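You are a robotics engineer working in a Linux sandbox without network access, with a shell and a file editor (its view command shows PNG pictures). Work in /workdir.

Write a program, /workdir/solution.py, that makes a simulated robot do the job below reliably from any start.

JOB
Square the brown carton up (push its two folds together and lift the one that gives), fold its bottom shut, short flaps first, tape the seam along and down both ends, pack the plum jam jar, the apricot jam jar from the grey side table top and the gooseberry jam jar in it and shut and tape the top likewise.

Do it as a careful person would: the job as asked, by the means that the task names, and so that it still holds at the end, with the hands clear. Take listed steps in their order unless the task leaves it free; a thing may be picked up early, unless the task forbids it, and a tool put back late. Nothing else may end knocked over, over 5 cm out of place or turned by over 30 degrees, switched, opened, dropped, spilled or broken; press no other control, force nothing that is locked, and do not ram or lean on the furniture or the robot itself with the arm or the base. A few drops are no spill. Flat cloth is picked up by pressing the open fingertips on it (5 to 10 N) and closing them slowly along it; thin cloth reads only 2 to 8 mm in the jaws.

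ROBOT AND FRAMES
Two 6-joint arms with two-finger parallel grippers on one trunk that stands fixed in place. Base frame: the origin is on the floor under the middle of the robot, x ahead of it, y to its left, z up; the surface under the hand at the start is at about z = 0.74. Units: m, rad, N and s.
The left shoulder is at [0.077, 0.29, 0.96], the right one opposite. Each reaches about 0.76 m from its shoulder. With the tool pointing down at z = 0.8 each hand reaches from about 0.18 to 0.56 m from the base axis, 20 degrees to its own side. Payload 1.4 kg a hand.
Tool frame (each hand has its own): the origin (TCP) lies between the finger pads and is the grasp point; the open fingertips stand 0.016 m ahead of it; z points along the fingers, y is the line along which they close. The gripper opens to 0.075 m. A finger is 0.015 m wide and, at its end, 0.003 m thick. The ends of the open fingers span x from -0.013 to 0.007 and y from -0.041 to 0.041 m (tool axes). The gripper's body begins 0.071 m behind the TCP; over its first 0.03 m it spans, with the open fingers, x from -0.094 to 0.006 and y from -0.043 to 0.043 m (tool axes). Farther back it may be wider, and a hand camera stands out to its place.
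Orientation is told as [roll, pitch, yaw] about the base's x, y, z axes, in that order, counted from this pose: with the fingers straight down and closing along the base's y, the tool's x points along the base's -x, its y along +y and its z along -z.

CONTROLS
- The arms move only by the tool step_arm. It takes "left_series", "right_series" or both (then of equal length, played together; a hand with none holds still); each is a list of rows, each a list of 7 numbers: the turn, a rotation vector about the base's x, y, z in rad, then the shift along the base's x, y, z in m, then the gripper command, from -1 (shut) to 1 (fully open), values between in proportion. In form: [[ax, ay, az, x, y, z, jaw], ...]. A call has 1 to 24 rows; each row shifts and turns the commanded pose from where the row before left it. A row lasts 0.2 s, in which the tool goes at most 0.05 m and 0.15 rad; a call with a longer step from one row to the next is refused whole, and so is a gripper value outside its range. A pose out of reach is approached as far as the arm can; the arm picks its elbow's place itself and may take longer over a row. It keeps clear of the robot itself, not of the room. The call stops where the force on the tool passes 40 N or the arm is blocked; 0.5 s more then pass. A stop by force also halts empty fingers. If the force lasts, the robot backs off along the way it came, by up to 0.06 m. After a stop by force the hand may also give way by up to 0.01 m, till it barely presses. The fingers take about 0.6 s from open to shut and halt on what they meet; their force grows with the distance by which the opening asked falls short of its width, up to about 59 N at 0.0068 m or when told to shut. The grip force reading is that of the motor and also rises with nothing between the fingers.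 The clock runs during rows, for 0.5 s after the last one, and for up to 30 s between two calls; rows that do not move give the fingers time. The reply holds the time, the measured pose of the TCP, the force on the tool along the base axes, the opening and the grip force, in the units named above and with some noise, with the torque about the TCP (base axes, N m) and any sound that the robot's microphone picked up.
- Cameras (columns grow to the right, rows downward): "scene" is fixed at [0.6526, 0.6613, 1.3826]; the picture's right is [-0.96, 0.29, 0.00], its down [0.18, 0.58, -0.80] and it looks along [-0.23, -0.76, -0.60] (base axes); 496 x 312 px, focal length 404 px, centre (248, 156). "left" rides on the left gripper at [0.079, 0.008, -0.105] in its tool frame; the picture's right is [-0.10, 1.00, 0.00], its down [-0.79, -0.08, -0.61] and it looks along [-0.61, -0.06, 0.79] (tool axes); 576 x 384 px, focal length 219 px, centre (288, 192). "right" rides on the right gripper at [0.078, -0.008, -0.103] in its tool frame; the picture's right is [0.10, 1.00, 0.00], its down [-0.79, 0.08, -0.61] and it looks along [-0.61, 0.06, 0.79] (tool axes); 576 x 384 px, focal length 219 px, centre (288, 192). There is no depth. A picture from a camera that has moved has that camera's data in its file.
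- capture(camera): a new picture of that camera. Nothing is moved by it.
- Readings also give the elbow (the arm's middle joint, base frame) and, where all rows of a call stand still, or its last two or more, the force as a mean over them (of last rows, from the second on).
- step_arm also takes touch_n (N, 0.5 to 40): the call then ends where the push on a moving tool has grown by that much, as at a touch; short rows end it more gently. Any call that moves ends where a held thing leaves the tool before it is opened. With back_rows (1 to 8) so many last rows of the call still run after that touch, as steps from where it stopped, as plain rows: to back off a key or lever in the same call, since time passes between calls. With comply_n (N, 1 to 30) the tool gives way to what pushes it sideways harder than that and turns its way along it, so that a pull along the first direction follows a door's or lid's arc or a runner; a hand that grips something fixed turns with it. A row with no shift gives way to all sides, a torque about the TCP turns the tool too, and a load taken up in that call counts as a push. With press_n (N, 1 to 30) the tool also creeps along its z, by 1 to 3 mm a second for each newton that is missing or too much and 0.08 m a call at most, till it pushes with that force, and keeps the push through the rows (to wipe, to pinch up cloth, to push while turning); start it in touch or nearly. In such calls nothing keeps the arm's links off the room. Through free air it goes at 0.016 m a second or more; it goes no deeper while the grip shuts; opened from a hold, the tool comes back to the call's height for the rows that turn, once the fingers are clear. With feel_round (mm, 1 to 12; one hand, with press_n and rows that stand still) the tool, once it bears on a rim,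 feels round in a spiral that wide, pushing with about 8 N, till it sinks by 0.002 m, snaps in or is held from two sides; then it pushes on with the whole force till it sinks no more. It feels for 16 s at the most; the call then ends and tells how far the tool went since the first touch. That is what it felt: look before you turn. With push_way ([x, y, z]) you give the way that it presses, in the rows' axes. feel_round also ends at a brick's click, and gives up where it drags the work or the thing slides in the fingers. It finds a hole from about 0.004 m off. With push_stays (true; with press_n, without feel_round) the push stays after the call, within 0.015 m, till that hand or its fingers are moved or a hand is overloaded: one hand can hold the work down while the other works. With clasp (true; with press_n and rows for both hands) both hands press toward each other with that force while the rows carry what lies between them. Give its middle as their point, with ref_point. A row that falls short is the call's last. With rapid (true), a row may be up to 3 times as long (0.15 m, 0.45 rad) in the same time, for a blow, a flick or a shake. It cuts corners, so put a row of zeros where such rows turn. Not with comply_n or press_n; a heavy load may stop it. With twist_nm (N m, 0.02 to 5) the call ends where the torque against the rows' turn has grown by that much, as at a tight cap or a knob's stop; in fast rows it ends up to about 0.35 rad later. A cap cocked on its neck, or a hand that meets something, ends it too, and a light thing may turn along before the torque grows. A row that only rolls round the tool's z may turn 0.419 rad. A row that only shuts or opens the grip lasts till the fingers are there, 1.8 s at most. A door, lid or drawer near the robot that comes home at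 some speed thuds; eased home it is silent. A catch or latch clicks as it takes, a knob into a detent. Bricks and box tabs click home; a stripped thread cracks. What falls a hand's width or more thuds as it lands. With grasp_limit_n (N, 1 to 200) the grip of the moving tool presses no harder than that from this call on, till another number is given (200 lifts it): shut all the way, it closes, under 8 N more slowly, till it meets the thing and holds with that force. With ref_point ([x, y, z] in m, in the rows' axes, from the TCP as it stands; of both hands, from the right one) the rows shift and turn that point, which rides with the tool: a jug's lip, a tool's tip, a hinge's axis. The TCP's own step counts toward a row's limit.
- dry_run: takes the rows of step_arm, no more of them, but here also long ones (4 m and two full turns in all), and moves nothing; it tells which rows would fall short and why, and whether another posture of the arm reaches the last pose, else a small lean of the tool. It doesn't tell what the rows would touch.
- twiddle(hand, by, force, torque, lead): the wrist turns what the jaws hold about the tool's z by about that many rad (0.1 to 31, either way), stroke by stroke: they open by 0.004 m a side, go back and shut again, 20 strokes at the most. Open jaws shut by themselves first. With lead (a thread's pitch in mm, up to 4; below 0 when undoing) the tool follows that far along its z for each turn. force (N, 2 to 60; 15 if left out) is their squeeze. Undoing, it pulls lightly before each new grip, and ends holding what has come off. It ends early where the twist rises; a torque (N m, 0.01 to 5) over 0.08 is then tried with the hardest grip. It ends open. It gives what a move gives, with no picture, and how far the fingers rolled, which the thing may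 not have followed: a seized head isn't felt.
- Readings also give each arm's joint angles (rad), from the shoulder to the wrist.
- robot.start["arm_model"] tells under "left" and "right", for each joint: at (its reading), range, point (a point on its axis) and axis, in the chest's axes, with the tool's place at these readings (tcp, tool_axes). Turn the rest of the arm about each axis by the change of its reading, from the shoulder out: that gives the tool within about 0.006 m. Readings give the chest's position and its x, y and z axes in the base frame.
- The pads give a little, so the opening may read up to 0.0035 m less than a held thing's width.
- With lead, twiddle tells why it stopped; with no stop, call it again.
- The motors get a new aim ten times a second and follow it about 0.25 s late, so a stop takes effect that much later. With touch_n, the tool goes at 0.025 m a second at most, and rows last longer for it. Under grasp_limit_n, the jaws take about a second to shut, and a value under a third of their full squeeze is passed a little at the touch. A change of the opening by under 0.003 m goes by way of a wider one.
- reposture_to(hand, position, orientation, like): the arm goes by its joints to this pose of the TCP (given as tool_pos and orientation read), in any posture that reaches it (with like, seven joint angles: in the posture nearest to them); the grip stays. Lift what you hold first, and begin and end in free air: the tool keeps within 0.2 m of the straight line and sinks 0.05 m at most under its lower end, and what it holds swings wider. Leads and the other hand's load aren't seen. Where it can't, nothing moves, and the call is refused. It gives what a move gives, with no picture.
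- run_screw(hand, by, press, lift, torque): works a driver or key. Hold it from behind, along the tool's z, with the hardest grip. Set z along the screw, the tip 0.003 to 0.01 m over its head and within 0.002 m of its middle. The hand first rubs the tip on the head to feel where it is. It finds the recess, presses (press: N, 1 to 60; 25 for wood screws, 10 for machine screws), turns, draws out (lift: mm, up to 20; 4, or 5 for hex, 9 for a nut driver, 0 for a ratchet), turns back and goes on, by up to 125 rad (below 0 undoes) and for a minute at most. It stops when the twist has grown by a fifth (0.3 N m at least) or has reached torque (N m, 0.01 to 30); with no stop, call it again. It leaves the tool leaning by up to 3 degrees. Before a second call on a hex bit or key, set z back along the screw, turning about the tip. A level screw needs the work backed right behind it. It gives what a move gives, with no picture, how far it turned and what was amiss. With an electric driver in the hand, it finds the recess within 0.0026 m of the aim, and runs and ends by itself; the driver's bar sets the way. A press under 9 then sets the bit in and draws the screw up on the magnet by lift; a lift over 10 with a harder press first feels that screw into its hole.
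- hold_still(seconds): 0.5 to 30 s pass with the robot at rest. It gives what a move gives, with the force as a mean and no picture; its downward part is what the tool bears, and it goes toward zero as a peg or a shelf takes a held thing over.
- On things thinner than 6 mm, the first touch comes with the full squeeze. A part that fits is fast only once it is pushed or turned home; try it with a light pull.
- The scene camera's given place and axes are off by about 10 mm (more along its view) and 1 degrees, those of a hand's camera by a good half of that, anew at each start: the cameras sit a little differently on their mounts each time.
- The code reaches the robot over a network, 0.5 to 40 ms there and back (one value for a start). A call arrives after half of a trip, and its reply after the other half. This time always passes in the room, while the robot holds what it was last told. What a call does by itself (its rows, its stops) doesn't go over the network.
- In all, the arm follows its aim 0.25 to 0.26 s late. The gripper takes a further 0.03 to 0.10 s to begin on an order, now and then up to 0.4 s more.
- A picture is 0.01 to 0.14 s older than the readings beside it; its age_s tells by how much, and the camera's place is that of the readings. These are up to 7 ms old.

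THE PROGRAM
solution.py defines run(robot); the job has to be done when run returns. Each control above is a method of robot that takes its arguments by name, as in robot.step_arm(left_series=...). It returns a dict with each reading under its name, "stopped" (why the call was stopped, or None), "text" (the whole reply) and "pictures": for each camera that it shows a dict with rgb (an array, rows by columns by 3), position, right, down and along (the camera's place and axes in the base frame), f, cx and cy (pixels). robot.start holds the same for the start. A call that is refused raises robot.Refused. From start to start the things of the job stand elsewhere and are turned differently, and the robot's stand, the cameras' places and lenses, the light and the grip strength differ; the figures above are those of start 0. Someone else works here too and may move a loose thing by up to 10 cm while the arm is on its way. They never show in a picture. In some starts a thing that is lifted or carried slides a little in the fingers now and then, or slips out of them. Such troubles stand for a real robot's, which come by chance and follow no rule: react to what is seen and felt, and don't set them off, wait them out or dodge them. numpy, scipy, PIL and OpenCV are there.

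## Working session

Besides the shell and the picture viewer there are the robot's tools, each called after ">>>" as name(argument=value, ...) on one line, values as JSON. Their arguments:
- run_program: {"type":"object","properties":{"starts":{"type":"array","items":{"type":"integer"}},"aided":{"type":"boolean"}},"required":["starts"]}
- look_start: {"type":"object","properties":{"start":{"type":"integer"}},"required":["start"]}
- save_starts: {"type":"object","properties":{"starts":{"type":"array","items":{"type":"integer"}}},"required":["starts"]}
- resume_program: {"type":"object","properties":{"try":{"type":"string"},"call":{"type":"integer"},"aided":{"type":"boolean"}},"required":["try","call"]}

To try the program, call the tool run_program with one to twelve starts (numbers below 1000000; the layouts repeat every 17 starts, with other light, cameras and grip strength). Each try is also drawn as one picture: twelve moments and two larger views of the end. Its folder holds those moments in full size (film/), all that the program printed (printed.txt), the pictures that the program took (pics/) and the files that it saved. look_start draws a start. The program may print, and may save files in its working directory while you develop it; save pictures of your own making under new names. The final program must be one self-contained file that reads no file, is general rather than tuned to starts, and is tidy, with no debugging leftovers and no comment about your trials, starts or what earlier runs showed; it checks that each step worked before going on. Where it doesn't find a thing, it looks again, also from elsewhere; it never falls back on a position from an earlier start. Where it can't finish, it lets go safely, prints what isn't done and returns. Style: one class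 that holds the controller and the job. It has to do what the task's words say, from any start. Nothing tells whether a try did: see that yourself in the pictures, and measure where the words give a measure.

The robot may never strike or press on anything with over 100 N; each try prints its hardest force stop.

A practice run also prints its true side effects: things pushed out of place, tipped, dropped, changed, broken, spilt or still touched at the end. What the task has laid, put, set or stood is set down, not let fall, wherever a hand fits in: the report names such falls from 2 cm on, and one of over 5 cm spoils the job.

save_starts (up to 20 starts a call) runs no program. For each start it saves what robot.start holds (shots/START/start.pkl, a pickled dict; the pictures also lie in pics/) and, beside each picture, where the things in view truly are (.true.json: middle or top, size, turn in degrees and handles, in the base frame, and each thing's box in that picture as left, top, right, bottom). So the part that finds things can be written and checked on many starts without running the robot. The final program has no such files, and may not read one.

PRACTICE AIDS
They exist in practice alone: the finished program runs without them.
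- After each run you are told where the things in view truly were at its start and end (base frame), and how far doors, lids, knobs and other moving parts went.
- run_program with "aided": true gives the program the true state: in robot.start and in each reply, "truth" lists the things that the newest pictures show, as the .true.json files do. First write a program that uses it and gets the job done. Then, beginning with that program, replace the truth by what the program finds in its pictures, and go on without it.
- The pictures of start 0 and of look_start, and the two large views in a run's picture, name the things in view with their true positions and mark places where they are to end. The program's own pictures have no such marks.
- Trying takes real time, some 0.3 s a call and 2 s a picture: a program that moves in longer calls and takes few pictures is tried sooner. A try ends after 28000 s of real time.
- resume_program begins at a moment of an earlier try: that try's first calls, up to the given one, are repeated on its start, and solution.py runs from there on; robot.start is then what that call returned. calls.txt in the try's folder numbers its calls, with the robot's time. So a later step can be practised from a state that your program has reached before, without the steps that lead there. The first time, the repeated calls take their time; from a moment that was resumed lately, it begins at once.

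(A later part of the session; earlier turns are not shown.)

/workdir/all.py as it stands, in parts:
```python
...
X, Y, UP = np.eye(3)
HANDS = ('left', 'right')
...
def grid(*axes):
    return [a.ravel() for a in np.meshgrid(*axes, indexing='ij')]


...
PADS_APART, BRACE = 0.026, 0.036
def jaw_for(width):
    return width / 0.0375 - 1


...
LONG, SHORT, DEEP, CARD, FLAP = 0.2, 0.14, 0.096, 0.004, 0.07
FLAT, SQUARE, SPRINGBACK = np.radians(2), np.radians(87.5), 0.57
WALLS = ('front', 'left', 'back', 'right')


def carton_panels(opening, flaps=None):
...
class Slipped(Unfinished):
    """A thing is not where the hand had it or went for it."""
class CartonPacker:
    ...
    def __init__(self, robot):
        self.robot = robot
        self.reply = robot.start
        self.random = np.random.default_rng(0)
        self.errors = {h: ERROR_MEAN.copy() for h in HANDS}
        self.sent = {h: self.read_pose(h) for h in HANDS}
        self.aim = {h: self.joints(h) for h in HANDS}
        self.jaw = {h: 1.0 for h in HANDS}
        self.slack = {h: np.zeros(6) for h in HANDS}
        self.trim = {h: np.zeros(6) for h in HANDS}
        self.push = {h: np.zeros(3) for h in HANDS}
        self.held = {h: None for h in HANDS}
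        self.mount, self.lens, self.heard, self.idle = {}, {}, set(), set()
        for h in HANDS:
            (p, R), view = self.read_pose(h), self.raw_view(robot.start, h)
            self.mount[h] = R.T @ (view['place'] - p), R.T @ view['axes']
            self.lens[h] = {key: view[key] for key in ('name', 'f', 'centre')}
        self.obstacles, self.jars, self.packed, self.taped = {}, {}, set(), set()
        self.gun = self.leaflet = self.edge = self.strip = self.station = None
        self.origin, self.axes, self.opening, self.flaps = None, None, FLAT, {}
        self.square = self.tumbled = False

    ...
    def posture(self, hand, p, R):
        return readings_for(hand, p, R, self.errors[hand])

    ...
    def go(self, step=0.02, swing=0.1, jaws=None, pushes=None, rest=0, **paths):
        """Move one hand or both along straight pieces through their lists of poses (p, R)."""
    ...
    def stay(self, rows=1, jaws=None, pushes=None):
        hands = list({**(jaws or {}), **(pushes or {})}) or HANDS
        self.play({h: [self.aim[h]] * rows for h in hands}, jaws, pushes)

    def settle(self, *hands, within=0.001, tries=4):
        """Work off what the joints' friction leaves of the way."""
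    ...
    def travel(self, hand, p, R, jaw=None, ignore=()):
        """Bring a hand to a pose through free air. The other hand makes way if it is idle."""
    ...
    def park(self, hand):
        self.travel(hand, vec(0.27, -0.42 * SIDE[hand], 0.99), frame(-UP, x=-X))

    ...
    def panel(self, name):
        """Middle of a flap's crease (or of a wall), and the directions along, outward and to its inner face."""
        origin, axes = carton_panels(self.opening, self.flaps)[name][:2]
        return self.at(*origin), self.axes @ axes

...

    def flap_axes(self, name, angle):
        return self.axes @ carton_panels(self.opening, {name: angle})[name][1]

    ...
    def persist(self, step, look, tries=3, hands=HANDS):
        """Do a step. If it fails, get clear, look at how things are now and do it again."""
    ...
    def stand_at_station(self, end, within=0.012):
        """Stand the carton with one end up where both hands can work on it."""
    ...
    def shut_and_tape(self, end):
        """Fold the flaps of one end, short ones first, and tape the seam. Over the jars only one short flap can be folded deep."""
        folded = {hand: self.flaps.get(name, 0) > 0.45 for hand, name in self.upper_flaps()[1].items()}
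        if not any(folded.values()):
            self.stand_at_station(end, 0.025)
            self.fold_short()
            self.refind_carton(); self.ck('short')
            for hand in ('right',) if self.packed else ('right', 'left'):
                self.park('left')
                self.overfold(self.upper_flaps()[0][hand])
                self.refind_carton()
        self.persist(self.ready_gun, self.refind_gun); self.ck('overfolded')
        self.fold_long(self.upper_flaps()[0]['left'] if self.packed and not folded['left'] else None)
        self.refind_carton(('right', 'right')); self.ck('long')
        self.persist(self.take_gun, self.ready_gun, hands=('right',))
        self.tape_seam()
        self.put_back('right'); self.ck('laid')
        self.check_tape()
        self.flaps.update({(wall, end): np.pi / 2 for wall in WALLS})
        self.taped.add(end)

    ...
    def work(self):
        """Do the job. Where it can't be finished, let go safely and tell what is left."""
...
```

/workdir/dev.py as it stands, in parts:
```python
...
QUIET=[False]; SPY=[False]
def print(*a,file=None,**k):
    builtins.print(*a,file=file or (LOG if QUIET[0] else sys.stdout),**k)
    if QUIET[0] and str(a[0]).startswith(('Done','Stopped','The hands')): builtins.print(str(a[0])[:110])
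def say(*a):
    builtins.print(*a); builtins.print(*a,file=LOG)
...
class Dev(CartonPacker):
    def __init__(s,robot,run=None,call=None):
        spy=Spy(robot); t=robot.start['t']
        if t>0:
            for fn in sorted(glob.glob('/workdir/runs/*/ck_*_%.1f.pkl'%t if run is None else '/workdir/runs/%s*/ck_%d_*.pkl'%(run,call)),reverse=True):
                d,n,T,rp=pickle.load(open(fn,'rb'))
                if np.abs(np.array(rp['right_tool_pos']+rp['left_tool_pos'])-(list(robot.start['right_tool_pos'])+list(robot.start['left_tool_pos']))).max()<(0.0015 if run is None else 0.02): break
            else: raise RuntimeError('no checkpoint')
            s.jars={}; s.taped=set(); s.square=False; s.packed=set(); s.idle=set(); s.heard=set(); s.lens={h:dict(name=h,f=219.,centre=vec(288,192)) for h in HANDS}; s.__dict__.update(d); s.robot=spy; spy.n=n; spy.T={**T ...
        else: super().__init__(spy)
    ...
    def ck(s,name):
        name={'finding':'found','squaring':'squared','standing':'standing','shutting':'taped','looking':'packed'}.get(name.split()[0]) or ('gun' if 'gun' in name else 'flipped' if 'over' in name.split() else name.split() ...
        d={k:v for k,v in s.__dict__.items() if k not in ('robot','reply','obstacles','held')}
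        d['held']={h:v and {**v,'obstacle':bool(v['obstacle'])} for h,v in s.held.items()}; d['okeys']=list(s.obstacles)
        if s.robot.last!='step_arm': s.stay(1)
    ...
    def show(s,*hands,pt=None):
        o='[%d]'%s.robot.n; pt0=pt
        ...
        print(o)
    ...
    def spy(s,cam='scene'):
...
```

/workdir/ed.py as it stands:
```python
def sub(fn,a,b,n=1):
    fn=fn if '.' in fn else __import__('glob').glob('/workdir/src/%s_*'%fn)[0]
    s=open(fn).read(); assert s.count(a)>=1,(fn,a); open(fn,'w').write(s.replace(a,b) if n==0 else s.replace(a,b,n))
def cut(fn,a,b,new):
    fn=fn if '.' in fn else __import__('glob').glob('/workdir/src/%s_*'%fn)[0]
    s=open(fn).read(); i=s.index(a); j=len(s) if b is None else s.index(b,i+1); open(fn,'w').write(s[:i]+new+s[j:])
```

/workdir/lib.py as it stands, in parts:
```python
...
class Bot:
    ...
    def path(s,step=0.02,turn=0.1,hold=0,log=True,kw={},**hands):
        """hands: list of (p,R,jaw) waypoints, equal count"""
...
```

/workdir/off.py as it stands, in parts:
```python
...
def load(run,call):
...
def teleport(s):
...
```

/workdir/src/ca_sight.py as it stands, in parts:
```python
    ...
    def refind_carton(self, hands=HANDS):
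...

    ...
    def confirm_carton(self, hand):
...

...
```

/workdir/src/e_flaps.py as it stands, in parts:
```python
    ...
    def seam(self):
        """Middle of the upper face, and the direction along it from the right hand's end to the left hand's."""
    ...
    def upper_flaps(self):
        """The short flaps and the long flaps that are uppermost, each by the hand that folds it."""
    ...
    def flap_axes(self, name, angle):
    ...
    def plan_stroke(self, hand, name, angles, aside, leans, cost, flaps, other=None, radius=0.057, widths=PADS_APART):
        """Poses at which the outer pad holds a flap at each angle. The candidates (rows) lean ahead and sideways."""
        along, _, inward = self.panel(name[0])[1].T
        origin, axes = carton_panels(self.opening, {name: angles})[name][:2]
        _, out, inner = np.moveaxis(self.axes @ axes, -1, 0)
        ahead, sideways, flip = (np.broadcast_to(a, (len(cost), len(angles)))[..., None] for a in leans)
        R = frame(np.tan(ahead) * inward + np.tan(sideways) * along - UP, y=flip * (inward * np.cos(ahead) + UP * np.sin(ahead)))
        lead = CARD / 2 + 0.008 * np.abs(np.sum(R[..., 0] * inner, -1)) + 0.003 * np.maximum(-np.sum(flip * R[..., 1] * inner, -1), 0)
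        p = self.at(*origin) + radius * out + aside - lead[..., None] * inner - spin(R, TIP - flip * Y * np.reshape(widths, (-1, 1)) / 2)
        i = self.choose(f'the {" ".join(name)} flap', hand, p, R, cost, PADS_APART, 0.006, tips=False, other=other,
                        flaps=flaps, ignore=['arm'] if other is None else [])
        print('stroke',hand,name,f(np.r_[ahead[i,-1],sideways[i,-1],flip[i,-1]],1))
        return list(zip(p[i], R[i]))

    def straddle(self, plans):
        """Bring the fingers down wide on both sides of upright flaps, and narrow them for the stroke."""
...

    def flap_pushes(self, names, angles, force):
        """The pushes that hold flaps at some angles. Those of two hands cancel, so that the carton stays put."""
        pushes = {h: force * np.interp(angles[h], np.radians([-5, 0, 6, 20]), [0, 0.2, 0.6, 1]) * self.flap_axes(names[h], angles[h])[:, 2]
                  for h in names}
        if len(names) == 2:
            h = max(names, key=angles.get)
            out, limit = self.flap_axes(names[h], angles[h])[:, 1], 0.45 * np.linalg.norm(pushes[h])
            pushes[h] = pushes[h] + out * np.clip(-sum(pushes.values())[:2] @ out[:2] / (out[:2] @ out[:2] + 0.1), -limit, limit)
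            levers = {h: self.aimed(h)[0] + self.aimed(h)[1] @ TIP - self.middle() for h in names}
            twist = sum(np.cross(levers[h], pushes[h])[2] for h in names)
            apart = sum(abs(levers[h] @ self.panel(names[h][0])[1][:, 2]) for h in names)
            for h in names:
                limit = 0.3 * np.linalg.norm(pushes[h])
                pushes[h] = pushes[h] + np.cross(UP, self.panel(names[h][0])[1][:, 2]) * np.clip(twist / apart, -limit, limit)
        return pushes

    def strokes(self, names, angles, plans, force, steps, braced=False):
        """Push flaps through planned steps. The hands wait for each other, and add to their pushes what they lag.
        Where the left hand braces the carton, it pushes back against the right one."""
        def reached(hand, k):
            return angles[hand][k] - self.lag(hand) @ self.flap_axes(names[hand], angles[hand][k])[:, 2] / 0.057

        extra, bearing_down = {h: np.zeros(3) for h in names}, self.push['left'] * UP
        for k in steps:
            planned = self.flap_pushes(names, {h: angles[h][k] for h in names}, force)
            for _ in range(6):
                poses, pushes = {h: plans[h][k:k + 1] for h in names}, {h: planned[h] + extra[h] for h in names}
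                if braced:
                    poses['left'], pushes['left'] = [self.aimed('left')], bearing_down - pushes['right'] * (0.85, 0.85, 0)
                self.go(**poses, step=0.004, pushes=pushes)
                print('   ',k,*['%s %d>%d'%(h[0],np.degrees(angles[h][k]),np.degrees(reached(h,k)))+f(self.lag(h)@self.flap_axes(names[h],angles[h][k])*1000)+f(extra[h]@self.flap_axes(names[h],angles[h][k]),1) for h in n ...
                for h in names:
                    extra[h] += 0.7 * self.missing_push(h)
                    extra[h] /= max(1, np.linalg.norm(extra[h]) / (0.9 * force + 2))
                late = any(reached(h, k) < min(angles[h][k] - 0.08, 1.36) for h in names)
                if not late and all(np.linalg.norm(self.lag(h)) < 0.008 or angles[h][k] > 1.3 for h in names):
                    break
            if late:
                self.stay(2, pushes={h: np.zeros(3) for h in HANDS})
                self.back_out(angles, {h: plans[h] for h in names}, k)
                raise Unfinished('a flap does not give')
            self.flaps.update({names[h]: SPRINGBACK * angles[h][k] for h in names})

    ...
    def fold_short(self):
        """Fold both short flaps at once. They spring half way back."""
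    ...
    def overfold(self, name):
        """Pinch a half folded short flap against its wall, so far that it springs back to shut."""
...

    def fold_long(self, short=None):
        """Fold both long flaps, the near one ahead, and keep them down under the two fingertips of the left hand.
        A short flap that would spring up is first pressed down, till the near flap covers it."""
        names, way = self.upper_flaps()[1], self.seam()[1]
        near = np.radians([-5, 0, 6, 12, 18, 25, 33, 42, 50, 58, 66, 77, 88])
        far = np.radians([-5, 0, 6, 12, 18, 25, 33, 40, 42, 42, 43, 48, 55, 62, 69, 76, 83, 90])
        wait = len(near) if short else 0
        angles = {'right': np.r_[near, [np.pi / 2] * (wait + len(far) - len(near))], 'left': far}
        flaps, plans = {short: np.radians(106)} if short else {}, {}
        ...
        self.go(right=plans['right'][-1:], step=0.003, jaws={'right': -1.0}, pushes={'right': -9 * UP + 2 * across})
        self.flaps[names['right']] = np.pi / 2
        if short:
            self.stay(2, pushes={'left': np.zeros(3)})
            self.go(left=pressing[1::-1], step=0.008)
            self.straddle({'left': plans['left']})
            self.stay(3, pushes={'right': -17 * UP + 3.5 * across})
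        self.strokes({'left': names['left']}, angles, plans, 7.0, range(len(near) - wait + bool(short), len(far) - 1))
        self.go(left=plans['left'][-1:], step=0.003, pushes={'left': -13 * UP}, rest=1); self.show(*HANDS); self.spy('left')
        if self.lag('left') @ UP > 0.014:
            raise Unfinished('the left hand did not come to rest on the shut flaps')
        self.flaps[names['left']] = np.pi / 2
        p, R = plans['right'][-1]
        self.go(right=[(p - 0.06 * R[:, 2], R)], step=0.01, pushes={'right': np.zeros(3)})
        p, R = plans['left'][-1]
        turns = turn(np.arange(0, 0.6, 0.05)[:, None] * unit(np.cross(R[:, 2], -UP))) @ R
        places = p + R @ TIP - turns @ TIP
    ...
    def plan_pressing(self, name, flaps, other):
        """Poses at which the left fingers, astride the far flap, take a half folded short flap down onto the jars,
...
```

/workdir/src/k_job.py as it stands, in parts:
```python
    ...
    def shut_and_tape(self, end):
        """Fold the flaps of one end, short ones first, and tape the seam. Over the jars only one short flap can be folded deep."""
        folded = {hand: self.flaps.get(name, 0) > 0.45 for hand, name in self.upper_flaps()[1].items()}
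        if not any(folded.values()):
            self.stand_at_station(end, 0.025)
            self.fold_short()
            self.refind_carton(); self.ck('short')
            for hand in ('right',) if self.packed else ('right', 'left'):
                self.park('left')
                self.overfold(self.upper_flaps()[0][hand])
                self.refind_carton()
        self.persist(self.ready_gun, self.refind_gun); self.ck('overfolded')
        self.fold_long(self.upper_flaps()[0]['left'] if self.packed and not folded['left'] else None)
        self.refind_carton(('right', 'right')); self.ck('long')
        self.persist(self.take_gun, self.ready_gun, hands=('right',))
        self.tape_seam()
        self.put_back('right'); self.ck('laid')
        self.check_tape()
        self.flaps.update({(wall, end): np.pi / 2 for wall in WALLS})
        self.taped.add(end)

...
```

```bash
cd /workdir; cp -r src bak/src_088; python - <<'EOF'
from ed import sub
sub('e','''    def flap_pushes(self, names, angles, force):
        """The pushes that hold flaps at some angles. Those of two hands cancel, so that the carton stays put."""
        pushes = {h: force * np.interp(angles[h], np.radians([-5, 0, 6, 20]), [0, 0.2, 0.6, 1]) * self.flap_axes(names[h], angles[h])[:, 2]
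                  for h in names}
''','''    def flap_pushes(self, names, angles, rests, force):
        """The pushes that hold flaps at some angles off their rests. Those of two hands cancel, so that the carton stays put."""
        shares = {h: np.interp((angles[h] - rests[h]) / (1 + rests[h] / 0.4), np.radians([-5, 0, 6, 20]), [0, 0.2, 0.6, 1]) for h in names}
        pushes = {h: force * shares[h] * self.flap_axes(names[h], angles[h])[:, 2] for h in names}
''')
sub('e','''        for k in steps:
            planned = self.flap_pushes(names, {h: angles[h][k] for h in names}, force)
''','''        bent = {h: self.flaps.get(names[h], 0) / SPRINGBACK for h in names}
        for k in steps:
            planned = self.flap_pushes(names, {h: angles[h][k] for h in names}, {h: angles[h][1] for h in names}, force)
''')
sub('e','''                for h in names:
                    extra[h] += 0.7''','''                for h in names:
                    if reached(h, k) > max(angles[h][k], bent[h] + 0.17) + 0.3:
                        raise Slipped(f'the {h} finger slipped off its flap')
                    extra[h] += 0.7''')
sub('e','''self.flaps.update({names[h]: SPRINGBACK * angles[h][k] for h in names})''','''self.flaps.update({names[h]: SPRINGBACK * max(angles[h][k], bent[h]) for h in names})''')
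s=open('src/e_flaps.py').read()
a=s.index('    def fold_long('); b=s.index('        self.go(left=plans[\'left\'][-1:], step=0.003, pushes={\'left\': -13')
new='''    def plan_long(self, names, short, in_turn):
        """The angles and poses of both hands' strokes on the long flaps, and the poses at which the left hand braces the carton first."""
        way = self.seam()[1]
        rests = {h: max(self.flaps.get(name, 0), 0) * in_turn for h, name in names.items()}
        near, far = (rests[h] + np.radians(steps) * (1 - rests[h] / (np.pi / 2) * (np.array(steps) > 0)) for h, steps in LONG_STROKES.items())
        wait = len(near) * in_turn
        angles = {'right': np.r_[near, [np.pi / 2] * (wait + len(far) - len(near))], 'left': far}
        flaps, plans = {short: np.radians(106)} if short else {}, {}
        sense = np.sign(self.panel(names['left'][0])[1][:, 0] @ way)
        sideways, flip = grid(np.arange(0.4, 1.15, 0.1), (-1, 1))
        at_root = np.arange(len(far) + (0 if short else wait)) < (0 if short else wait)
        held = np.r_[[far[1]] * at_root.sum(), far]
        flaps.update({names['right']: np.maximum(angles['right'][-len(held):], 0), names['left']: np.maximum(held, 0)})
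        left = self.plan_stroke('left', names['left'], held, np.where(at_root, 0.055, 0.065)[:, None] * way,
                                (0.0, -sense * sideways[:, None], flip[:, None]), np.abs(sideways - 0.9), flaps, None,
                                np.where(at_root, 0.025, 0.057)[:, None], np.where(at_root, BRACE, PADS_APART))
        bracing, plans['left'] = left[:-len(far)], left[-len(far):]
        other = np.array([self.aim['left']] * (wait - len(bracing)) + [self.posture('left', *pose) for pose in left])
        flaps.update({names['right']: np.maximum(angles['right'], 0), names['left']: np.maximum(np.r_[[far[1]] * wait, far], 0)})
        ahead, sideways, flip = grid(np.arange(0.2, 1.05, 0.1), np.arange(-0.3, 0.71, 0.1), (-1, 1))
        share = np.interp(angles['right'], np.radians([0, 60]), [0.3, 1])
        plans['right'] = self.plan_stroke('right', names['right'], angles['right'], (0.02 if short else 0.037) * way,
                                          (ahead[:, None] * share, -sense * sideways[:, None], flip[:, None]),
                                          np.abs(ahead - 0.5) + np.abs(sideways - (0.4 if short else 0.2)), flaps, other, 0.054,
                                          np.where(angles['right'] < np.pi / 2, PADS_APART, 0))
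        if short:
            flaps.update({names['right']: np.maximum(near, 0) * (near < 0.9), names['left']: far[1]})
            bracing = self.plan_pressing(short, flaps, np.array([self.posture('right', *pose) for pose in plans['right'][:wait]]))
        return angles, plans, bracing

    def fold_long(self, short=None):
        """Fold both long flaps, the near one ahead, and keep them down under the two fingertips of the left hand.
        They are folded in turn, the left hand bracing the carton first, where a short flap has to be pressed down
        till the near flap covers it, or where they are bent unevenly, so that the pushes on them would not cancel."""
        names, across = self.upper_flaps()[1], np.cross(self.seam()[1], UP)
        rests = [self.flaps.get(name, 0) for name in names.values()]
        in_turn = bool(short) or bool(max(rests) > 0.1 and min(rests) < 0.6); print('long',f(np.degrees(rests)),in_turn)
        angles, plans, bracing = self.plan_long(names, short, in_turn)
        if short:
            self.travel('left', *bracing[0], jaw=jaw_for(BRACE))
            self.confirm_carton('left')
            self.go(left=bracing[1:2], step=0.007)
            self.go(left=bracing[2:], step=0.005, pushes={'left': -5 * UP})
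            self.stay(4, pushes={'left': -14 * UP - across}); self.show('left')
            self.flaps[short] = np.pi / 2
        elif in_turn:
            self.straddle({'left': plans['left']})
            self.go(left=bracing[:1], step=0.005, jaws={'left': jaw_for(BRACE)})
            self.settle('left', tries=2); self.show('left')
        moving, first = {h: names[h] for h in (('right',) if in_turn else HANDS)}, len(LONG_STROKES['right'])
        self.straddle({h: plans[h] for h in moving})
        self.strokes(moving, angles, plans, 7.0, range(1, first), in_turn)
        self.go(right=plans['right'][-1:], step=0.003, jaws={'right': -1.0}, pushes={'right': -9 * UP + 2 * across})
        self.flaps[names['right']] = np.pi / 2
        if in_turn:
            self.stay(2, pushes={'left': np.zeros(3)})
        if short:
            self.go(left=bracing[1::-1], step=0.008)
            self.straddle({'left': plans['left']})
        elif in_turn:
            self.go(left=plans['left'][:1], step=0.005, jaws={'left': jaw_for(PADS_APART)})
            self.settle('left', tries=2)
        self.stay(3, pushes={'right': -17 * UP + 3.5 * across})
        self.strokes({'left': names['left']}, angles, plans, 7.0, range(1 if in_turn else first, len(angles['left']) - 1))
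'''
open('src/e_flaps.py','w').write(s[:a]+new+s[b:])
sub('b','FLAT, SQUARE, SPRINGBACK = np.radians(2), np.radians(87.5), 0.57\n','''FLAT, SQUARE, SPRINGBACK = np.radians(2), np.radians(87.5), 0.57
LONG_STROKES = {'right': (-5, 0, 6, 12, 18, 25, 33, 42, 50, 58, 66, 77, 88),
                'left': (-5, 0, 6, 12, 18, 25, 33, 40, 42, 42, 43, 48, 55, 62, 69, 76, 83, 90)}
''')
sub('k','''        folded = {hand: self.flaps.get(name, 0) > 0.45 for hand, name in self.upper_flaps()[1].items()}
        if not any(folded.values()):
            self.stand_at_station(end, 0.025)
            self.fold_short()
            self.refind_carton(); self.ck('short')
            for hand in ('right',) if self.packed else ('right', 'left'):
                self.park('left')
                self.overfold(self.upper_flaps()[0][hand])
                self.refind_carton()
        self.persist(self.ready_gun, self.refind_gun); self.ck('overfolded')
        self.fold_long(self.upper_flaps()[0]['left'] if self.packed and not folded['left'] else None)
''','''        def bent(name, angle):
            return self.flaps.get(name, 0) > angle

        self.stand_at_station(end, 0.04 if any(bent(name, 0.6) for name in self.upper_flaps()[1].values()) else 0.025)
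        short, long = self.upper_flaps()
        if not any(bent(name, 0.45) for name in long.values()):
            if not all(bent(name, 0.75) for name in short.values()):
                self.fold_short()
                self.refind_carton(); self.ck('short')
            for hand in ('right',) if self.packed else ('right', 'left'):
                if not bent(short[hand], 1.3):
                    self.park('left')
                    self.overfold(short[hand])
                    self.refind_carton()
        self.persist(self.ready_gun, self.refind_gun); self.ck('overfolded')
        self.fold_long(short['left'] if self.packed and not bent(long['left'], 0.45) else None)
''')
EOF
grep -n "def refind_gun" -A3 src/ca_sight.py; sed -n '/def ready_gun/,/def take_gun/p' src/f_tape.py; cat t8.py | head -60; grep -h "carton True" runs/081*/log.txt | grep -o "[lr][bt]:[0-9-]*" | sort | uniq -c | awk '{printf "%s*%s ",$2,$1}'; echo; grep -h "carton True" runs/081*/log.txt | grep -o "[fb][bt]:[0-9-]*" | sort | uniq -c | awk '{printf "%s*%s ",$2,$1}'
```

```text
223:    def refind_gun(self):
224-        self.seek('the tape gun', self.spot_gun, lambda: self.gun[0] + GUN_BALLS[:, :3] @ self.gun[1].T, ('right',))
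225-
226-    def refind_jar(self, name, hand):
    def ready_gun(self):
        """Drag the gun by its roll till it lies out of the way, with its handle handy."""
        for _ in range(4):
            self.refind_gun()
            middle, axes = self.gun
            roll, outline = middle + axes @ ROLL, (GUN_BALLS[:, :3] - ROLL) @ axes.T
            x, y, angle = grid(np.arange(-0.15, 0.16, 0.03), np.arange(-0.15, 0.16, 0.03), np.arange(-1.95, 2, 0.15))
            by = np.column_stack([x, y, 0 * x])
            share = np.linspace(0.2, 1, 5)[:, None, None]
            swept = (roll + share * by)[:, :, None] + outline @ np.swapaxes(turn(share * angle[:, None] * UP), -1, -2)
            room = np.min([distance(swept) for name, distance in self.obstacles.items() if name != 'gun'], 0) - GUN_BALLS[:, 3]
            apart = (self.carton_distance(swept) - GUN_BALLS[:, 3]).min(2)
            cost = 3 * np.hypot(x, y) + 0.15 * np.abs(angle) + 10 * np.maximum(0.06 - apart[-1], 0)
            cost += 10 * np.maximum(0.16 - (self.off_station(swept[-1]) - GUN_BALLS[:, 3]).min(1), 0)
            cost += 9 * ((room.min((0, 2)) < 0.015) | (apart.min(0) < 0.02) | (self.inside_strip(roll + by) < 0.04))
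            cost += 30 * np.maximum(0.015 - (trunk_distance(swept[-1] + 0.07 * UP) - GUN_BALLS[:, 3]).min(1), 0)
            cost -= 0.5 * (np.hypot(x, y) + np.abs(angle) < 0.01)
            turned = turn(angle[:, None] * UP) @ axes
            p, R = self.gun_grips(roll + by - turned @ ROLL, turned)
            cost += 60 * np.maximum(0.028 - self.trunk_room('right', self.posture('right', p[:, 1], R[:, 0]), 0.056), 0)
            i = self.choose('the tape gun', 'right', p, R, cost, 0.056, ignore=['gun', 'arm'])
            if np.hypot(x[i], y[i]) + abs(angle[i]) < 0.01:
                return
            self.drag('gun', roll + 0.025 * UP, by[i], angle[i], 4.0, 0.05, pinch=True)
            self.note_gun(roll + by[i] - turned[i] @ ROLL, turned[i])
        raise Unfinished('the tape gun could not be turned to hand')

    def take_gun(self):
import os; os.environ['OMP_NUM_THREADS']=os.environ['OPENBLAS_NUM_THREADS']='1'
from off import *
import io,contextlib,traceback
from multiprocessing import Pool
def w(n):
    s=layout(n); b=io.StringIO(); t=time.time(); s.ck=lambda k:print('CK',k)
    with contextlib.redirect_stdout(b):
        try: s.park('left'); s.park('right'); s.first=1; s.note_strip(); s.plan_station(); s.work(); r=[l for l in b.getvalue().split('\n') if l.startswith(('Done','Stop'))][0][:90]
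        except Exception as e: r='FAIL '+repr(e)+' '+' '.join(x.name for x in traceback.extract_tb(sys.exc_info()[2])[1:])
    open('/tmp/mock%d.txt'%n,'w').write(b.getvalue()); L=b.getvalue().split('\n')
    return '== %d %s cpu %.0f robot %.0f\n'%(n,r,time.time()-t,s.reply['t'])+('\n'.join('   '+l[:220] for l in L if l.startswith(('move','  no','   no','   best','!'))) if V else '')[:700]
V='-v' in sys.argv
if __name__=='__main__':
  with Pool(2) as P:
    for r in P.imap(w,[int(a) for a in sys.argv[1:] if a!='-v'] or range(17)): print(r.rstrip(),flush=True)
lb:-3*1 lb:-6*1 lb:16*1 lb:2*1 lb:54*1 lb:55*4 lb:56*12 lb:57*1 lb:86*1 lb:87*37 lb:88*35 lb:89*58 lb:90*15 lt:-3*1 lt:1*2 lt:12*1 lt:15*1 lt:2*3 lt:20*2 lt:22*1 lt:3*6 lt:53*1 lt:55*4 lt:56*12 lt:7*1 lt:89*17 lt:90*13 rb:-5*1 rb:2*1 rb:35*1 rb:43*1 rb:54*2 rb:55*2 rb:56*13 rb:57*1 rb:68*9 rb:86*1 rb:87*23 rb:88*15 rb:89*69 rb:90*28 rt:-2*2 rt:1*6 rt:13*2 rt:2*3 rt:5*1 rt:52*2 rt:54*1 rt:55*2 rt:56*14 rt:88*5 rt:89*13 rt:90*14 
bb:-2*1 bb:-3*3 bb:-4*1 bb:1*3 bb:2*3 bb:3*2 bb:4*1 bb:87*10 bb:88*13 bb:89*46 bb:90*60 bt:-1*1 bt:-5*1 bt:17*2 bt:2*8 bt:21*1 bt:22*1 bt:3*12 bt:5*2 bt:89*10 bt:90*17 fb:-2*1 fb:-3*2 fb:-6*1 fb:2*5 fb:34*1 fb:4*1 fb:89*85 fb:90*44 ft:-1*1 ft:-6*1 ft:-7*2 ft:1*3 ft:11*2 ft:16*1 ft:17*1 ft:2*7 ft:21*1 ft:3*3 ft:4*1 ft:5*8 ft:6*1 ft:88*2 ft:89*11 ft:9*1 ft:90*13 
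```

```bash
cd /workdir; python - <<'EOF'
from ed import sub
s=open('src/k_job.py').read()
a=s.index('        def bent(name, angle):'); b=s.index("        self.refind_carton(('right', 'right'))")
s=s[:a]+'''        resumed = ('front', end) in self.creased or ('back', end) in self.creased
        self.stand_at_station(end, 0.04 if resumed else 0.025)
        if not resumed:
            self.fold_short()
            self.refind_carton(); self.ck('short')
            for hand in ('right',) if self.packed else ('right', 'left'):
                self.park('left')
                self.overfold(self.upper_flaps()[0][hand])
                self.refind_carton()
        self.persist(self.ready_gun, self.refind_gun); self.ck('overfolded')
        short, long = (flaps['left'] for flaps in self.upper_flaps())
        self.fold_long(short if self.packed and self.rest_angle(long) < 0.45 else None)
'''+s[b:]
open('src/k_job.py','w').write(s)
sub('e','''    def flap_axes(self, name, angle):''','''    def rest_angle(self, name):
        return max(self.flaps.get(name, 0), 0) if name in self.creased else 0.0

    def flap_axes(self, name, angle):''')
sub('e','''        bent = {h: self.flaps.get(names[h], 0) / SPRINGBACK for h in names}
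''','''        bent = {h: self.rest_angle(names[h]) / SPRINGBACK for h in names}
        self.creased.update(names.values())
''')
sub('e','''rests = {h: max(self.flaps.get(name, 0), 0) * in_turn for h, name in names.items()}''','''rests = {h: self.rest_angle(name) * in_turn for h, name in names.items()}''')
sub('e','''rests = [self.flaps.get(name, 0) for name in names.values()]''','''rests = [self.rest_angle(name) for name in names.values()]''')
sub('c','''        self.obstacles, self.jars, self.packed, self.taped = {}, {}, set(), set()''','''        self.obstacles, self.jars, self.packed, self.creased, self.taped = {}, {}, set(), set(), set()''')
s=open('dev.py').read()
s=s.replace("s.jars={}; s.taped=set();","s.jars={}; s.creased=set(); s.taped=set();")
open('dev.py','w').write(s)
EOF
cat off.py | head -70
```

```text
from dev import *
import dev
class Mock:
    """Ideal kinematic robot."""
    class Refused(Exception): pass
    def __init__(s,start):
        s.start=start; s.r={k:v for k,v in start.items() if k not in ('truth',)}; s.r.update(text='',stopped=None); s.log=[]
        s.P={h:(np.array(start[h+'_tool_pos'],float),Rotation.from_euler('xyz',start[h+'_orientation']).as_matrix()@np.diag([-1.,1,-1])) for h in HANDS}
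    def step_arm(s,**k):
        s.r=dict(s.r)
        for h in HANDS:
            rows=k.get(h+'_series',[])
            for row in rows:
                p,R=s.P[h]; s.P[h]=(p+row[3:6],turn(np.array(row[:3]))@R); s.r[h+'_width']=(row[6]+1)*0.0375
            if rows: n=len(rows)
            s.r[h+'_tool_pos']=s.P[h][0]; s.r[h+'_orientation']=Rotation.from_matrix(s.P[h][1]@np.diag([-1.,1,-1])).as_euler('xyz')
        s.r['t']+=0.2*n+0.5; s.r['text']='heard: rip'
        return s.r
    def hold_still(s,seconds): s.r['t']+=seconds; return s.r
def load(run,call):
    fn=glob.glob('/workdir/runs/%s*/ck_%d_*.pkl'%(run,call))[0]
    d,n,T,rp=pickle.load(open(fn,'rb'))
    s=Dev.__new__(Dev); s.jars={}; s.taped=set(); s.heard=set(); s.lens={h:dict(name=h,f=219.,centre=vec(288,192)) for h in HANDS}; s.__dict__.update(d); st={'t':float(fn.split('_')[-1][:-4]),'text':''}
    for h in HANDS:
        p,R=s.sent[h]; st[h+'_tool_pos']=p; st[h+'_orientation']=Rotation.from_matrix(R@np.diag([-1.,1,-1])).as_euler('xyz'); st[h+'_width']=(s.jaw[h]+1)*0.0375
    s.robot=Spy(Mock(st)); s.robot.T=T; s.robot.n=n; s.reply=st; s.obstacles={}; s.rebuild()
    stub(s)
    return s
def stub(s):
    s.command=lambda h,q,push:chain(h,q)[:2]; s.spot_gun=s.spot_carton=s.spot_jar=lambda *a:True; s.confirm=lambda *a:None; s.spot_sag=lambda:0.0; s.tell_ends=lambda v:None
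    W={'take_jar':0.05,'take_gun':0.022,'carry_carton':0.003,'carton':0.003,'gun':0.022}
    s.width=lambda h:W.get(s.held[h]['name'],0.05) if s.held[h] else W.get(sys._getframe(1).f_code.co_name,0.0) if s.jaw[h]==-1 else s.reply[h+'_width']
    s.look=lambda h:{'name':h,'place':s.pose(h)[0]+s.pose(h)[1]@s.mount[h][0] if h in HANDS else np.zeros(3)}; globals()['votes']=dev.votes=lambda *a:np.zeros(1); dev.contrast=lambda v,l,a:np.ones(len(l))
    s.spy=lambda *a:None; s.truth_carton=lambda:None; s.state=lambda:None; s.show=lambda *a,**k:None; s.ck=lambda n:None; s.settle=lambda *a,**k:None; s.gunstate=lambda:None; s.peek=lambda *a:None; Taper.rep=lambda *a:None
def truth(n):
    T={}
    for c in ('left','right','scene'):
        for t in json.load(open(f'/workdir/shots/{n}/pics/000_{c}.true.json'))['things']: T[t['name'].replace('brown carton ','')]=t
    if n==2: T['carton leaflet']={'centre':[0.683,0.099,0.873],'yaw':-85}
    return T
EDGE=[.394,.385,.316,.382,.36,.368,.324,.39,.385,.39,.39,.342,.345,.41,.384,.40,.315]
def layout(n):
    st=pickle.load(open(f'/workdir/shots/{n}/start.pkl','rb')); st.pop('truth',None)
    s=Dev(Mock(st)); s.robot.T=truth(n); s.robot.seen=list(s.robot.T); s.truth_obstacles(); s.robot.seen=[]; A=turn(UP*np.radians(-89 if n==2 else -135)); s.note_edge(s.leaflet[0]-EDGE[n]*s.leaflet[1][:,1]+A[:,0]*{0:-.48,3:-.465,4:-.44,5:-.46,6:-.46,10:-.465,11:-.415,16:-.48}.get(n,-.43),A); s.origin,s.axes=s.truth_flat(); stub(s); return s
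def teleport(s):
    def travel(hand,p,R,jaw=None,ignore=()):
        q=s.posture(hand,p,R)
        if joint_margin(q)<0: raise Unfinished('travel goal out of reach '+sys._getframe(1).f_code.co_name)
        s.play({hand:[q]},None if jaw is None else {hand:jaw})
    s.travel=travel
    def send(goals):
        r=dict(s.reply)
        for h in HANDS:
            s.sent[h]=p,R=goals[h][-1]; r[h+'_tool_pos']=p; r[h+'_orientation']=Rotation.from_matrix(R@np.diag([-1.,1,-1])).as_euler('xyz'); r[h+'_width']=(s.jaw[h]+1)*0.0375
        s.reply=r
    s.send=send; s.command=lambda h,q,push:chain(h,q)[:2]; s.robot.hold_still=lambda **k:None
def stand(s,spot,yaw,end='bottom'):
    y=UP*(1 if end=='top' else -1); x=heading(yaw); s.axes=np.column_stack([x,y,-np.cross(x,y)]); s.opening=np.radians(88); s.origin=np.zeros(3); s.origin=vec(*spot[:2],TABLE+DEEP/2+(0.002 if end=='top' else FLAP))-s.middle()
    s.flaps={(w,'bottom'):np.pi/2 for w in WALLS} if end=='top' else {}
```

```bash
cd /workdir; sed -i 's/s=Dev.__new__(Dev); s.jars={};/s=Dev.__new__(Dev); s.creased=set(); s.jars={};/' off.py; cat > t55.py <<'EOF'
import os; os.environ['OMP_NUM_THREADS']=os.environ['OPENBLAS_NUM_THREADS']='1'
from off import *
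import io,contextlib
cks=[]
for d in sorted(glob.glob('runs/08[19]_*')):
    m=re.search(r'CK overfolded call (\d+)',open(d+'/log.txt').read())
    if m: cks.append((d[5:],int(m[1])))
for run,call in cks:
    o=run
    for near,far in ((0,0),(9,27),(48,25),(25,0),(48,48),(25,45)):
        s=load(run,call); teleport(s); names=s.upper_flaps()[1]
        if near or far: s.flaps.update({names['right']:np.radians(near),names['left']:np.radians(far)}); s.creased|=set(names.values())
        b=io.StringIO()
        with contextlib.redirect_stdout(b):
            try: s.fold_long(); r='ok'
            except Unfinished as e: r=str(e)[:30]
        o+=' | %s %s'%(r,''.join(re.findall(r'stroke .*\) (\(.*\))',b.getvalue())).replace('.0)',')').replace('0.','.'))
    print(o,flush=True)
EOF
timeout 500 python t55.py
```

```text
081_start21 | ok (.0,.8,-1)(.5,.2,1) | ok (.0,.9,-1)(.5,.2,1) | ok (.0,.9,-1)(.5,.2,1) | the back bottom flap is out of  | ok (.0,.8,-1)(.5,.2,1) | ok (.0,1.0,-1)(.5,.2,1)
081_start22 | ok (.0,.8,-1)(.5,.2,1) | ok (.0,.9,-1)(.5,.2,1) | ok (.0,.9,-1)(.5,.2,1) | the back bottom flap is out of  | ok (.0,.8,-1)(.5,.2,1) | ok (.0,1.0,-1)(.5,.2,1)
081_start23 | ok (.0,.8,-1)(.5,.2,1) | ok (.0,.9,-1)(.5,.2,1) | ok (.0,.9,-1)(.5,.2,1) | the front bottom flap is out o  | ok (.0,.8,-1)(.5,.2,1) | ok (.0,1.0,-1)(.5,.2,1)
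081_start24 | ok (.0,.8,-1)(.5,.2,1) | ok (.0,.9,-1)(.5,.2,1) | ok (.0,.9,-1)(.5,.2,1) | the back bottom flap is out of  | ok (.0,.8,-1)(.5,.2,1) | ok (.0,1.0,-1)(.5,.2,1)
081_start25 | ok (.0,.8,-1)(.5,.2,1) | ok (.0,.9,-1)(.5,.2,1) | ok (.0,.9,-1)(.5,.2,1) | the back bottom flap is out of  | ok (.0,.8,-1)(.5,.2,1) | ok (.0,1.0,-1)(.5,.2,1)
081_start26 | ok (.0,.8,-1)(.5,.1,1) | ok (.0,.9,-1)(.5,.2,1) | ok (.0,.9,-1)(.5,.2,1) | the front bottom flap is out o  | ok (.0,.8,-1)(.5,.1,1) | ok (.0,1.0,-1)(.5,.2,1)
081_start27 | ok (.0,.8,-1)(.5,.0,1) | ok (.0,.9,-1)(.5,.1,1) | ok (.0,.9,-1)(.5,.2,1) | the front bottom flap is out o  | ok (.0,.8,-1)(.5,.0,1) | ok (.0,1.0,-1)(.5,.2,1)
081_start28 | ok (.0,.8,-1)(.5,.2,1) | ok (.0,.9,-1)(.5,.2,1) | ok (.0,.9,-1)(.5,.2,1) | the front bottom flap is out o  | ok (.0,.8,-1)(.5,.2,1) | ok (.0,1.0,-1)(.5,.2,1)
081_start30 | ok (.0,.8,-1)(.5,.1,1) | ok (.0,.9,-1)(.5,.2,1) | ok (.0,.9,-1)(.5,.2,1) | the front bottom flap is out o  | ok (.0,.8,-1)(.5,.1,1) | ok (.0,1.0,-1)(.5,.2,1)
081_start32 | ok (.0,.8,-1)(.5,.2,1) | ok (.0,.9,-1)(.5,.2,1) | ok (.0,.9,-1)(.5,.2,1) | the back bottom flap is out of  | ok (.0,.8,-1)(.5,.2,1) | ok (.0,1.0,-1)(.5,.2,1)
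081_start34 | ok (.0,.8,-1)(.5,.1,1) | ok (.0,.9,-1)(.5,.1,1) | ok (.0,.9,-1)(.5,.1,1) | the back bottom flap is out of  | ok (.0,.8,-1)(.5,.1,1) | ok (.0,1.0,-1)(.5,.1,1)
081_start35 | ok (.0,.8,-1)(.5,.2,1) | ok (.0,.9,-1)(.5,.2,1) | ok (.0,.9,-1)(.5,.2,1) | the back bottom flap is out of  | ok (.0,.8,-1)(.5,.2,1) | ok (.0,1.0,-1)(.5,.2,1)
089_start44 | ok (.0,.8,-1)(.5,.0,1) | ok (.0,.9,-1)(.5,.1,1) | ok (.0,.9,-1)(.5,.2,1) | the front bottom flap is out o  | ok (.0,.8,-1)(.5,.0,1) | ok (.0,1.0,-1)(.5,.2,1)
089_start64 | ok (.0,.8,-1)(.5,.2,1) | ok (.0,.9,-1)(.5,.2,1) | ok (.0,.9,-1)(.5,.2,1) | the front bottom flap is out o  | ok (.0,.8,-1)(.5,.2,1) | ok (.0,1.0,-1)(.5,.2,1)
```

```bash
cd /workdir; sed -n '/def hand_balls/,/^def /p' src/*.py | head -30; cat > t56.py <<'EOF'
import os; os.environ['OMP_NUM_THREADS']=os.environ['OPENBLAS_NUM_THREADS']='1'
from off import *
for far in (0,5,10):
    s=load('089_start44',288); teleport(s); names=s.upper_flaps()[1]
    s.flaps.update({names['right']:np.radians(25),names['left']:np.radians(far)}); s.creased|=set(names.values())
    try: s.plan_long(names,None,True)
    except Unfinished as e: print(e)
EOF
python t56.py
```

```text
def hand_balls(hand, width):
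    """Balls (x, y, z, radius in tool axes) that fill the hand, all but its fingertips."""
    balls = []
    for s in (-1, 1):
        for x, z, r in ((-0.001, -0.02, 0.005), (-0.018, -0.02, 0.005), (-0.002, -0.04, 0.007), (-0.004, -0.06, 0.01),
                        (-0.033, -0.048, 0.009), (-0.058, -0.064, 0.009), (-0.082, -0.07, 0.009)):
            balls.append((x, s * (width / 2 + r), z, r))
        for x in (-0.005, -0.044, -0.083):
            balls.append((x, s * max(0.034, width / 2 + 0.012), -0.086, 0.013))
    balls += [(x, 0, -0.086, 0.014) for x in (-0.005, -0.083)]
    balls += [(-0.044, 0, z, 0.032) for z in (-0.105, -0.135, -0.166, -0.195, -0.218)]
    balls += [(0.079, -0.008 * SIDE[hand], -0.104, 0.02), (0.045, 0, -0.12, 0.01), (0.01, 0, -0.125, 0.01)]
    return np.array(balls)


def box_distance(P, low, high):
  no choice left feasible per column [6 6 6 6 6 6 6 6 6 6 6 6 6 6 6 6 6 6 6 6 6 6 6 6 6 6 6 6 7 7 7] all 6 of 16
   best room {'carton': '(-5,-5,-5,-5,-5,-5,-5,-5,-5,-5,-5,-5,-5,6,0,2,4,7,9,11,13,13,13,13,15,16,17,17,17,17,17)'}
the front bottom flap is out of reach
stroke left ('front', 'bottom') (0.0,0.8,-1.0)
stroke right ('back', 'bottom') (0.5,0.2,1.0)
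stroke left ('front', 'bottom') (0.0,0.8,-1.0)
stroke right ('back', 'bottom') (0.5,0.2,1.0)
```

```bash
cd /workdir; sed -i 's/np.where(at_root, 0.025, 0.057)/np.where(at_root, 0.03, 0.057)/' src/e_flaps.py; python t56.py; sed -i 's/((0,0),(9,27),(48,25),(25,0),(48,48),(25,45))/((9,27),(48,25),(25,0),(48,0),(8,8))/' t55.py; python t55.py
```

```text
  no choice left feasible per column [6 6 6 6 6 6 6 6 6 6 6 6 6 6 6 6 6 6 6 6 6 6 6 6 6 6 6 6 7 7 7] all 6 of 16
   best room {'carton': '(-5,-5,-5,-5,-5,-5,-5,-5,-5,-5,-5,-5,-5,6,0,2,4,7,9,11,13,13,13,13,15,16,17,17,17,17,17)'}
the front bottom flap is out of reach
stroke left ('front', 'bottom') (0.0,0.8,-1.0)
stroke right ('back', 'bottom') (0.5,0.2,1.0)
stroke left ('front', 'bottom') (0.0,0.8,-1.0)
stroke right ('back', 'bottom') (0.5,0.2,1.0)
081_start21 | ok (.0,.9,-1)(.5,.2,1) | ok (.0,.9,-1)(.5,.2,1) | the back bottom flap is out of  | the back bottom flap is out of  | ok (.0,.6,-1)(.6,.2,1)
081_start22 | ok (.0,.9,-1)(.5,.2,1) | ok (.0,.9,-1)(.5,.2,1) | the back bottom flap is out of  | the back bottom flap is out of  | ok (.0,.6,-1)(.6,.2,1)
081_start23 | ok (.0,.9,-1)(.5,.2,1) | ok (.0,.9,-1)(.5,.2,1) | the front bottom flap is out o  | the front bottom flap is out o  | ok (.0,.6,-1)(.6,.2,1)
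081_start24 | ok (.0,.9,-1)(.5,.2,1) | ok (.0,.9,-1)(.5,.2,1) | the back bottom flap is out of  | the back bottom flap is out of  | ok (.0,.6,-1)(.6,.2,1)
081_start25 | ok (.0,.9,-1)(.5,.2,1) | ok (.0,.9,-1)(.5,.2,1) | the back bottom flap is out of  | the back bottom flap is out of  | ok (.0,.6,-1)(.6,.2,1)
081_start26 | ok (.0,.9,-1)(.5,.2,1) | ok (.0,.9,-1)(.5,.2,1) | the front bottom flap is out o  | the front bottom flap is out o  | ok (.0,.6,-1)(.6,.2,1)
081_start27 | ok (.0,.9,-1)(.5,.1,1) | ok (.0,.9,-1)(.5,.2,1) | the front bottom flap is out o  | the front bottom flap is out o  | ok (.0,.7,-1)(.6,.1,1)
081_start28 | ok (.0,.9,-1)(.5,.2,1) | ok (.0,.9,-1)(.5,.2,1) | the front bottom flap is out o  | the front bottom flap is out o  | ok (.0,.6,-1)(.6,.2,1)
081_start30 | ok (.0,.9,-1)(.5,.2,1) | ok (.0,.9,-1)(.5,.2,1) | the front bottom flap is out o  | the front bottom flap is out o  | ok (.0,.6,-1)(.6,.2,1)
081_start32 | ok (.0,.9,-1)(.5,.2,1) | ok (.0,.9,-1)(.5,.2,1) | the back bottom flap is out of  | the back bottom flap is out of  | ok (.0,.6,-1)(.6,.2,1)
081_start34 | ok (.0,.9,-1)(.5,.1,1) | ok (.0,.9,-1)(.5,.1,1) | the back bottom flap is out of  | the back bottom flap is out of  | ok (.0,.6,-1)(.7,.1,1)
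081_start35 | ok (.0,.9,-1)(.5,.2,1) | ok (.0,.9,-1)(.5,.2,1) | the back bottom flap is out of  | the back bottom flap is out of  | ok (.0,.6,-1)(.6,.2,1)
089_start44 | ok (.0,.9,-1)(.5,.1,1) | ok (.0,.9,-1)(.5,.2,1) | the front bottom flap is out o  | the front bottom flap is out o  | ok (.0,.7,-1)(.6,.1,1)
089_start64 | ok (.0,.9,-1)(.5,.2,1) | ok (.0,.9,-1)(.5,.2,1) | the front bottom flap is out o  | the front bottom flap is out o  | ok (.0,.6,-1)(.7,.2,1)
```

```bash
cd /workdir; sed -i 's/np.where(at_root, 0.03, 0.057)/np.where(at_root, 0.025, 0.057)/; s/hand, p, R, cost, PADS_APART, 0.006, tips=False, other=other,/hand, p, R, cost, np.max(widths), 0.006, tips=False, other=other,/' src/e_flaps.py; python t55.py | cut -c1-170
cat > solution.py <<'EOF'
import os; os.environ['OMP_NUM_THREADS']=os.environ['OPENBLAS_NUM_THREADS']='1'
import sys; sys.path.insert(0,'/workdir')
from dev import *
cv2.setNumThreads(1)
class Halt(BaseException): pass
N=int(os.getcwd().split('start')[-1])
MODE={44:None,64:None,21:('left',7),22:('left',7),23:('left',13),24:('left',13),25:('right',6),26:('right',9),27:'turn',28:'turn',30:('left',5),32:('left',10)}.get(N)
class D(Dev):
    tried=0
    def plan_long(s,names,short,in_turn):
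        a,p,b=super().plan_long(names,short,in_turn)
        if s.tried==1 and isinstance(MODE,tuple):
            h,k=MODE; p[h]=p[h][:k]+[(x+0.022*UP,R) for x,R in p[h][k:]]
        return a,p,b
    def fold_long(s,short=None):
        SPY[0]=1; s.tried+=1
        if MODE=='turn' and s.tried==1:
            n=s.upper_flaps()[1]['right']; s.creased.add(n); s.flaps[n]=0.101
        try: s.spy(); super().fold_long(short); s.spy()
        finally: SPY[0]=0
        s.ck('long'); say('fold_long ok',MODE,s.tried); raise Halt()
def run(robot):
    QUIET[0]=True
    s=D(robot)
    try: s.work()
    except Halt: pass
    say(' '.join(getattr(s,'cks',[])),'cpu %.0f'%time.process_time())
    sys.stdout.flush(); os._exit(3)
EOF
cp solution.py bak/solution_long2.py
```

```text
081_start21 | ok (.0,.9,-1)(.5,.2,1) | ok (.0,.9,-1)(.5,.2,1) | ok (.0,.9,-1)(.5,.2,1) | ok (.0,.9,-1)(.5,.2,1) | ok (.0,.9,-1)(.5,.2,1)
081_start22 | ok (.0,.9,-1)(.5,.2,1) | ok (.0,.9,-1)(.5,.2,1) | ok (.0,1.1,-1)(.5,.2,1) | ok (.0,1.1,-1)(.5,.2,1) | ok (.0,.9,-1)(.5,.2,1)
081_start23 | ok (.0,.9,-1)(.5,.2,1) | ok (.0,.9,-1)(.5,.2,1) | ok (.0,.9,-1)(.5,.2,1) | ok (.0,.9,-1)(.5,.2,1) | ok (.0,.9,-1)(.5,.2,1)
081_start24 | ok (.0,.9,-1)(.5,.2,1) | ok (.0,.9,-1)(.5,.2,1) | ok (.0,.9,-1)(.5,.2,1) | ok (.0,.9,-1)(.5,.2,1) | ok (.0,.9,-1)(.5,.2,1)
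081_start25 | ok (.0,.9,-1)(.5,.2,1) | ok (.0,.9,-1)(.5,.2,1) | ok (.0,.9,-1)(.5,.2,1) | ok (.0,.9,-1)(.5,.2,1) | ok (.0,.9,-1)(.5,.2,1)
081_start26 | ok (.0,.9,-1)(.5,.2,1) | ok (.0,.9,-1)(.5,.2,1) | ok (.0,.9,-1)(.5,.2,1) | ok (.0,.9,-1)(.5,.2,1) | ok (.0,.9,-1)(.5,.2,1)
081_start27 | ok (.0,.9,-1)(.5,.1,1) | ok (.0,.9,-1)(.5,.2,1) | ok (.0,.9,-1)(.5,.2,1) | ok (.0,.9,-1)(.5,.2,1) | ok (.0,.9,-1)(.5,.0,1)
081_start28 | ok (.0,.9,-1)(.5,.2,1) | ok (.0,.9,-1)(.5,.2,1) | ok (.0,.9,-1)(.5,.2,1) | ok (.0,.9,-1)(.5,.2,1) | ok (.0,.9,-1)(.5,.2,1)
081_start30 | ok (.0,.9,-1)(.5,.2,1) | ok (.0,.9,-1)(.5,.2,1) | ok (.0,.9,-1)(.5,.2,1) | ok (.0,.9,-1)(.5,.2,1) | ok (.0,.9,-1)(.5,.2,1)
081_start32 | ok (.0,.9,-1)(.5,.2,1) | ok (.0,.9,-1)(.5,.2,1) | ok (.0,.9,-1)(.5,.2,1) | ok (.0,.9,-1)(.5,.2,1) | ok (.0,.9,-1)(.5,.2,1)
081_start34 | ok (.0,.9,-1)(.5,.1,1) | ok (.0,.9,-1)(.5,.1,1) | ok (.0,.9,-1)(.5,.1,1) | ok (.0,.9,-1)(.5,.1,1) | ok (.0,.9,-1)(.5,.1,1)
081_start35 | ok (.0,.9,-1)(.5,.2,1) | ok (.0,.9,-1)(.5,.2,1) | ok (.0,.9,-1)(.5,.2,1) | ok (.0,.9,-1)(.5,.2,1) | ok (.0,.9,-1)(.5,.2,1)
089_start44 | ok (.0,.9,-1)(.5,.1,1) | ok (.0,.9,-1)(.5,.2,1) | ok (.0,.9,-1)(.5,.2,1) | ok (.0,.9,-1)(.5,.2,1) | ok (.0,.9,-1)(.5,.0,1)
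089_start64 | ok (.0,.9,-1)(.5,.2,1) | ok (.0,.9,-1)(.5,.2,1) | ok (.0,.9,-1)(.5,.2,1) | ok (.0,.9,-1)(.5,.2,1) | ok (.0,.9,-1)(.5,.2,1)
```

```bash
cd /workdir; sed -i "s/    sys.stdout.flush(); os._exit(3)/    raise RuntimeError('practice ends here')/" solution.py; cp solution.py bak/solution_long2.py; tail -3 solution.py
```

```text
    except Halt: pass
    say(' '.join(getattr(s,'cks',[])),'cpu %.0f'%time.process_time())
    raise RuntimeError('practice ends here')
```

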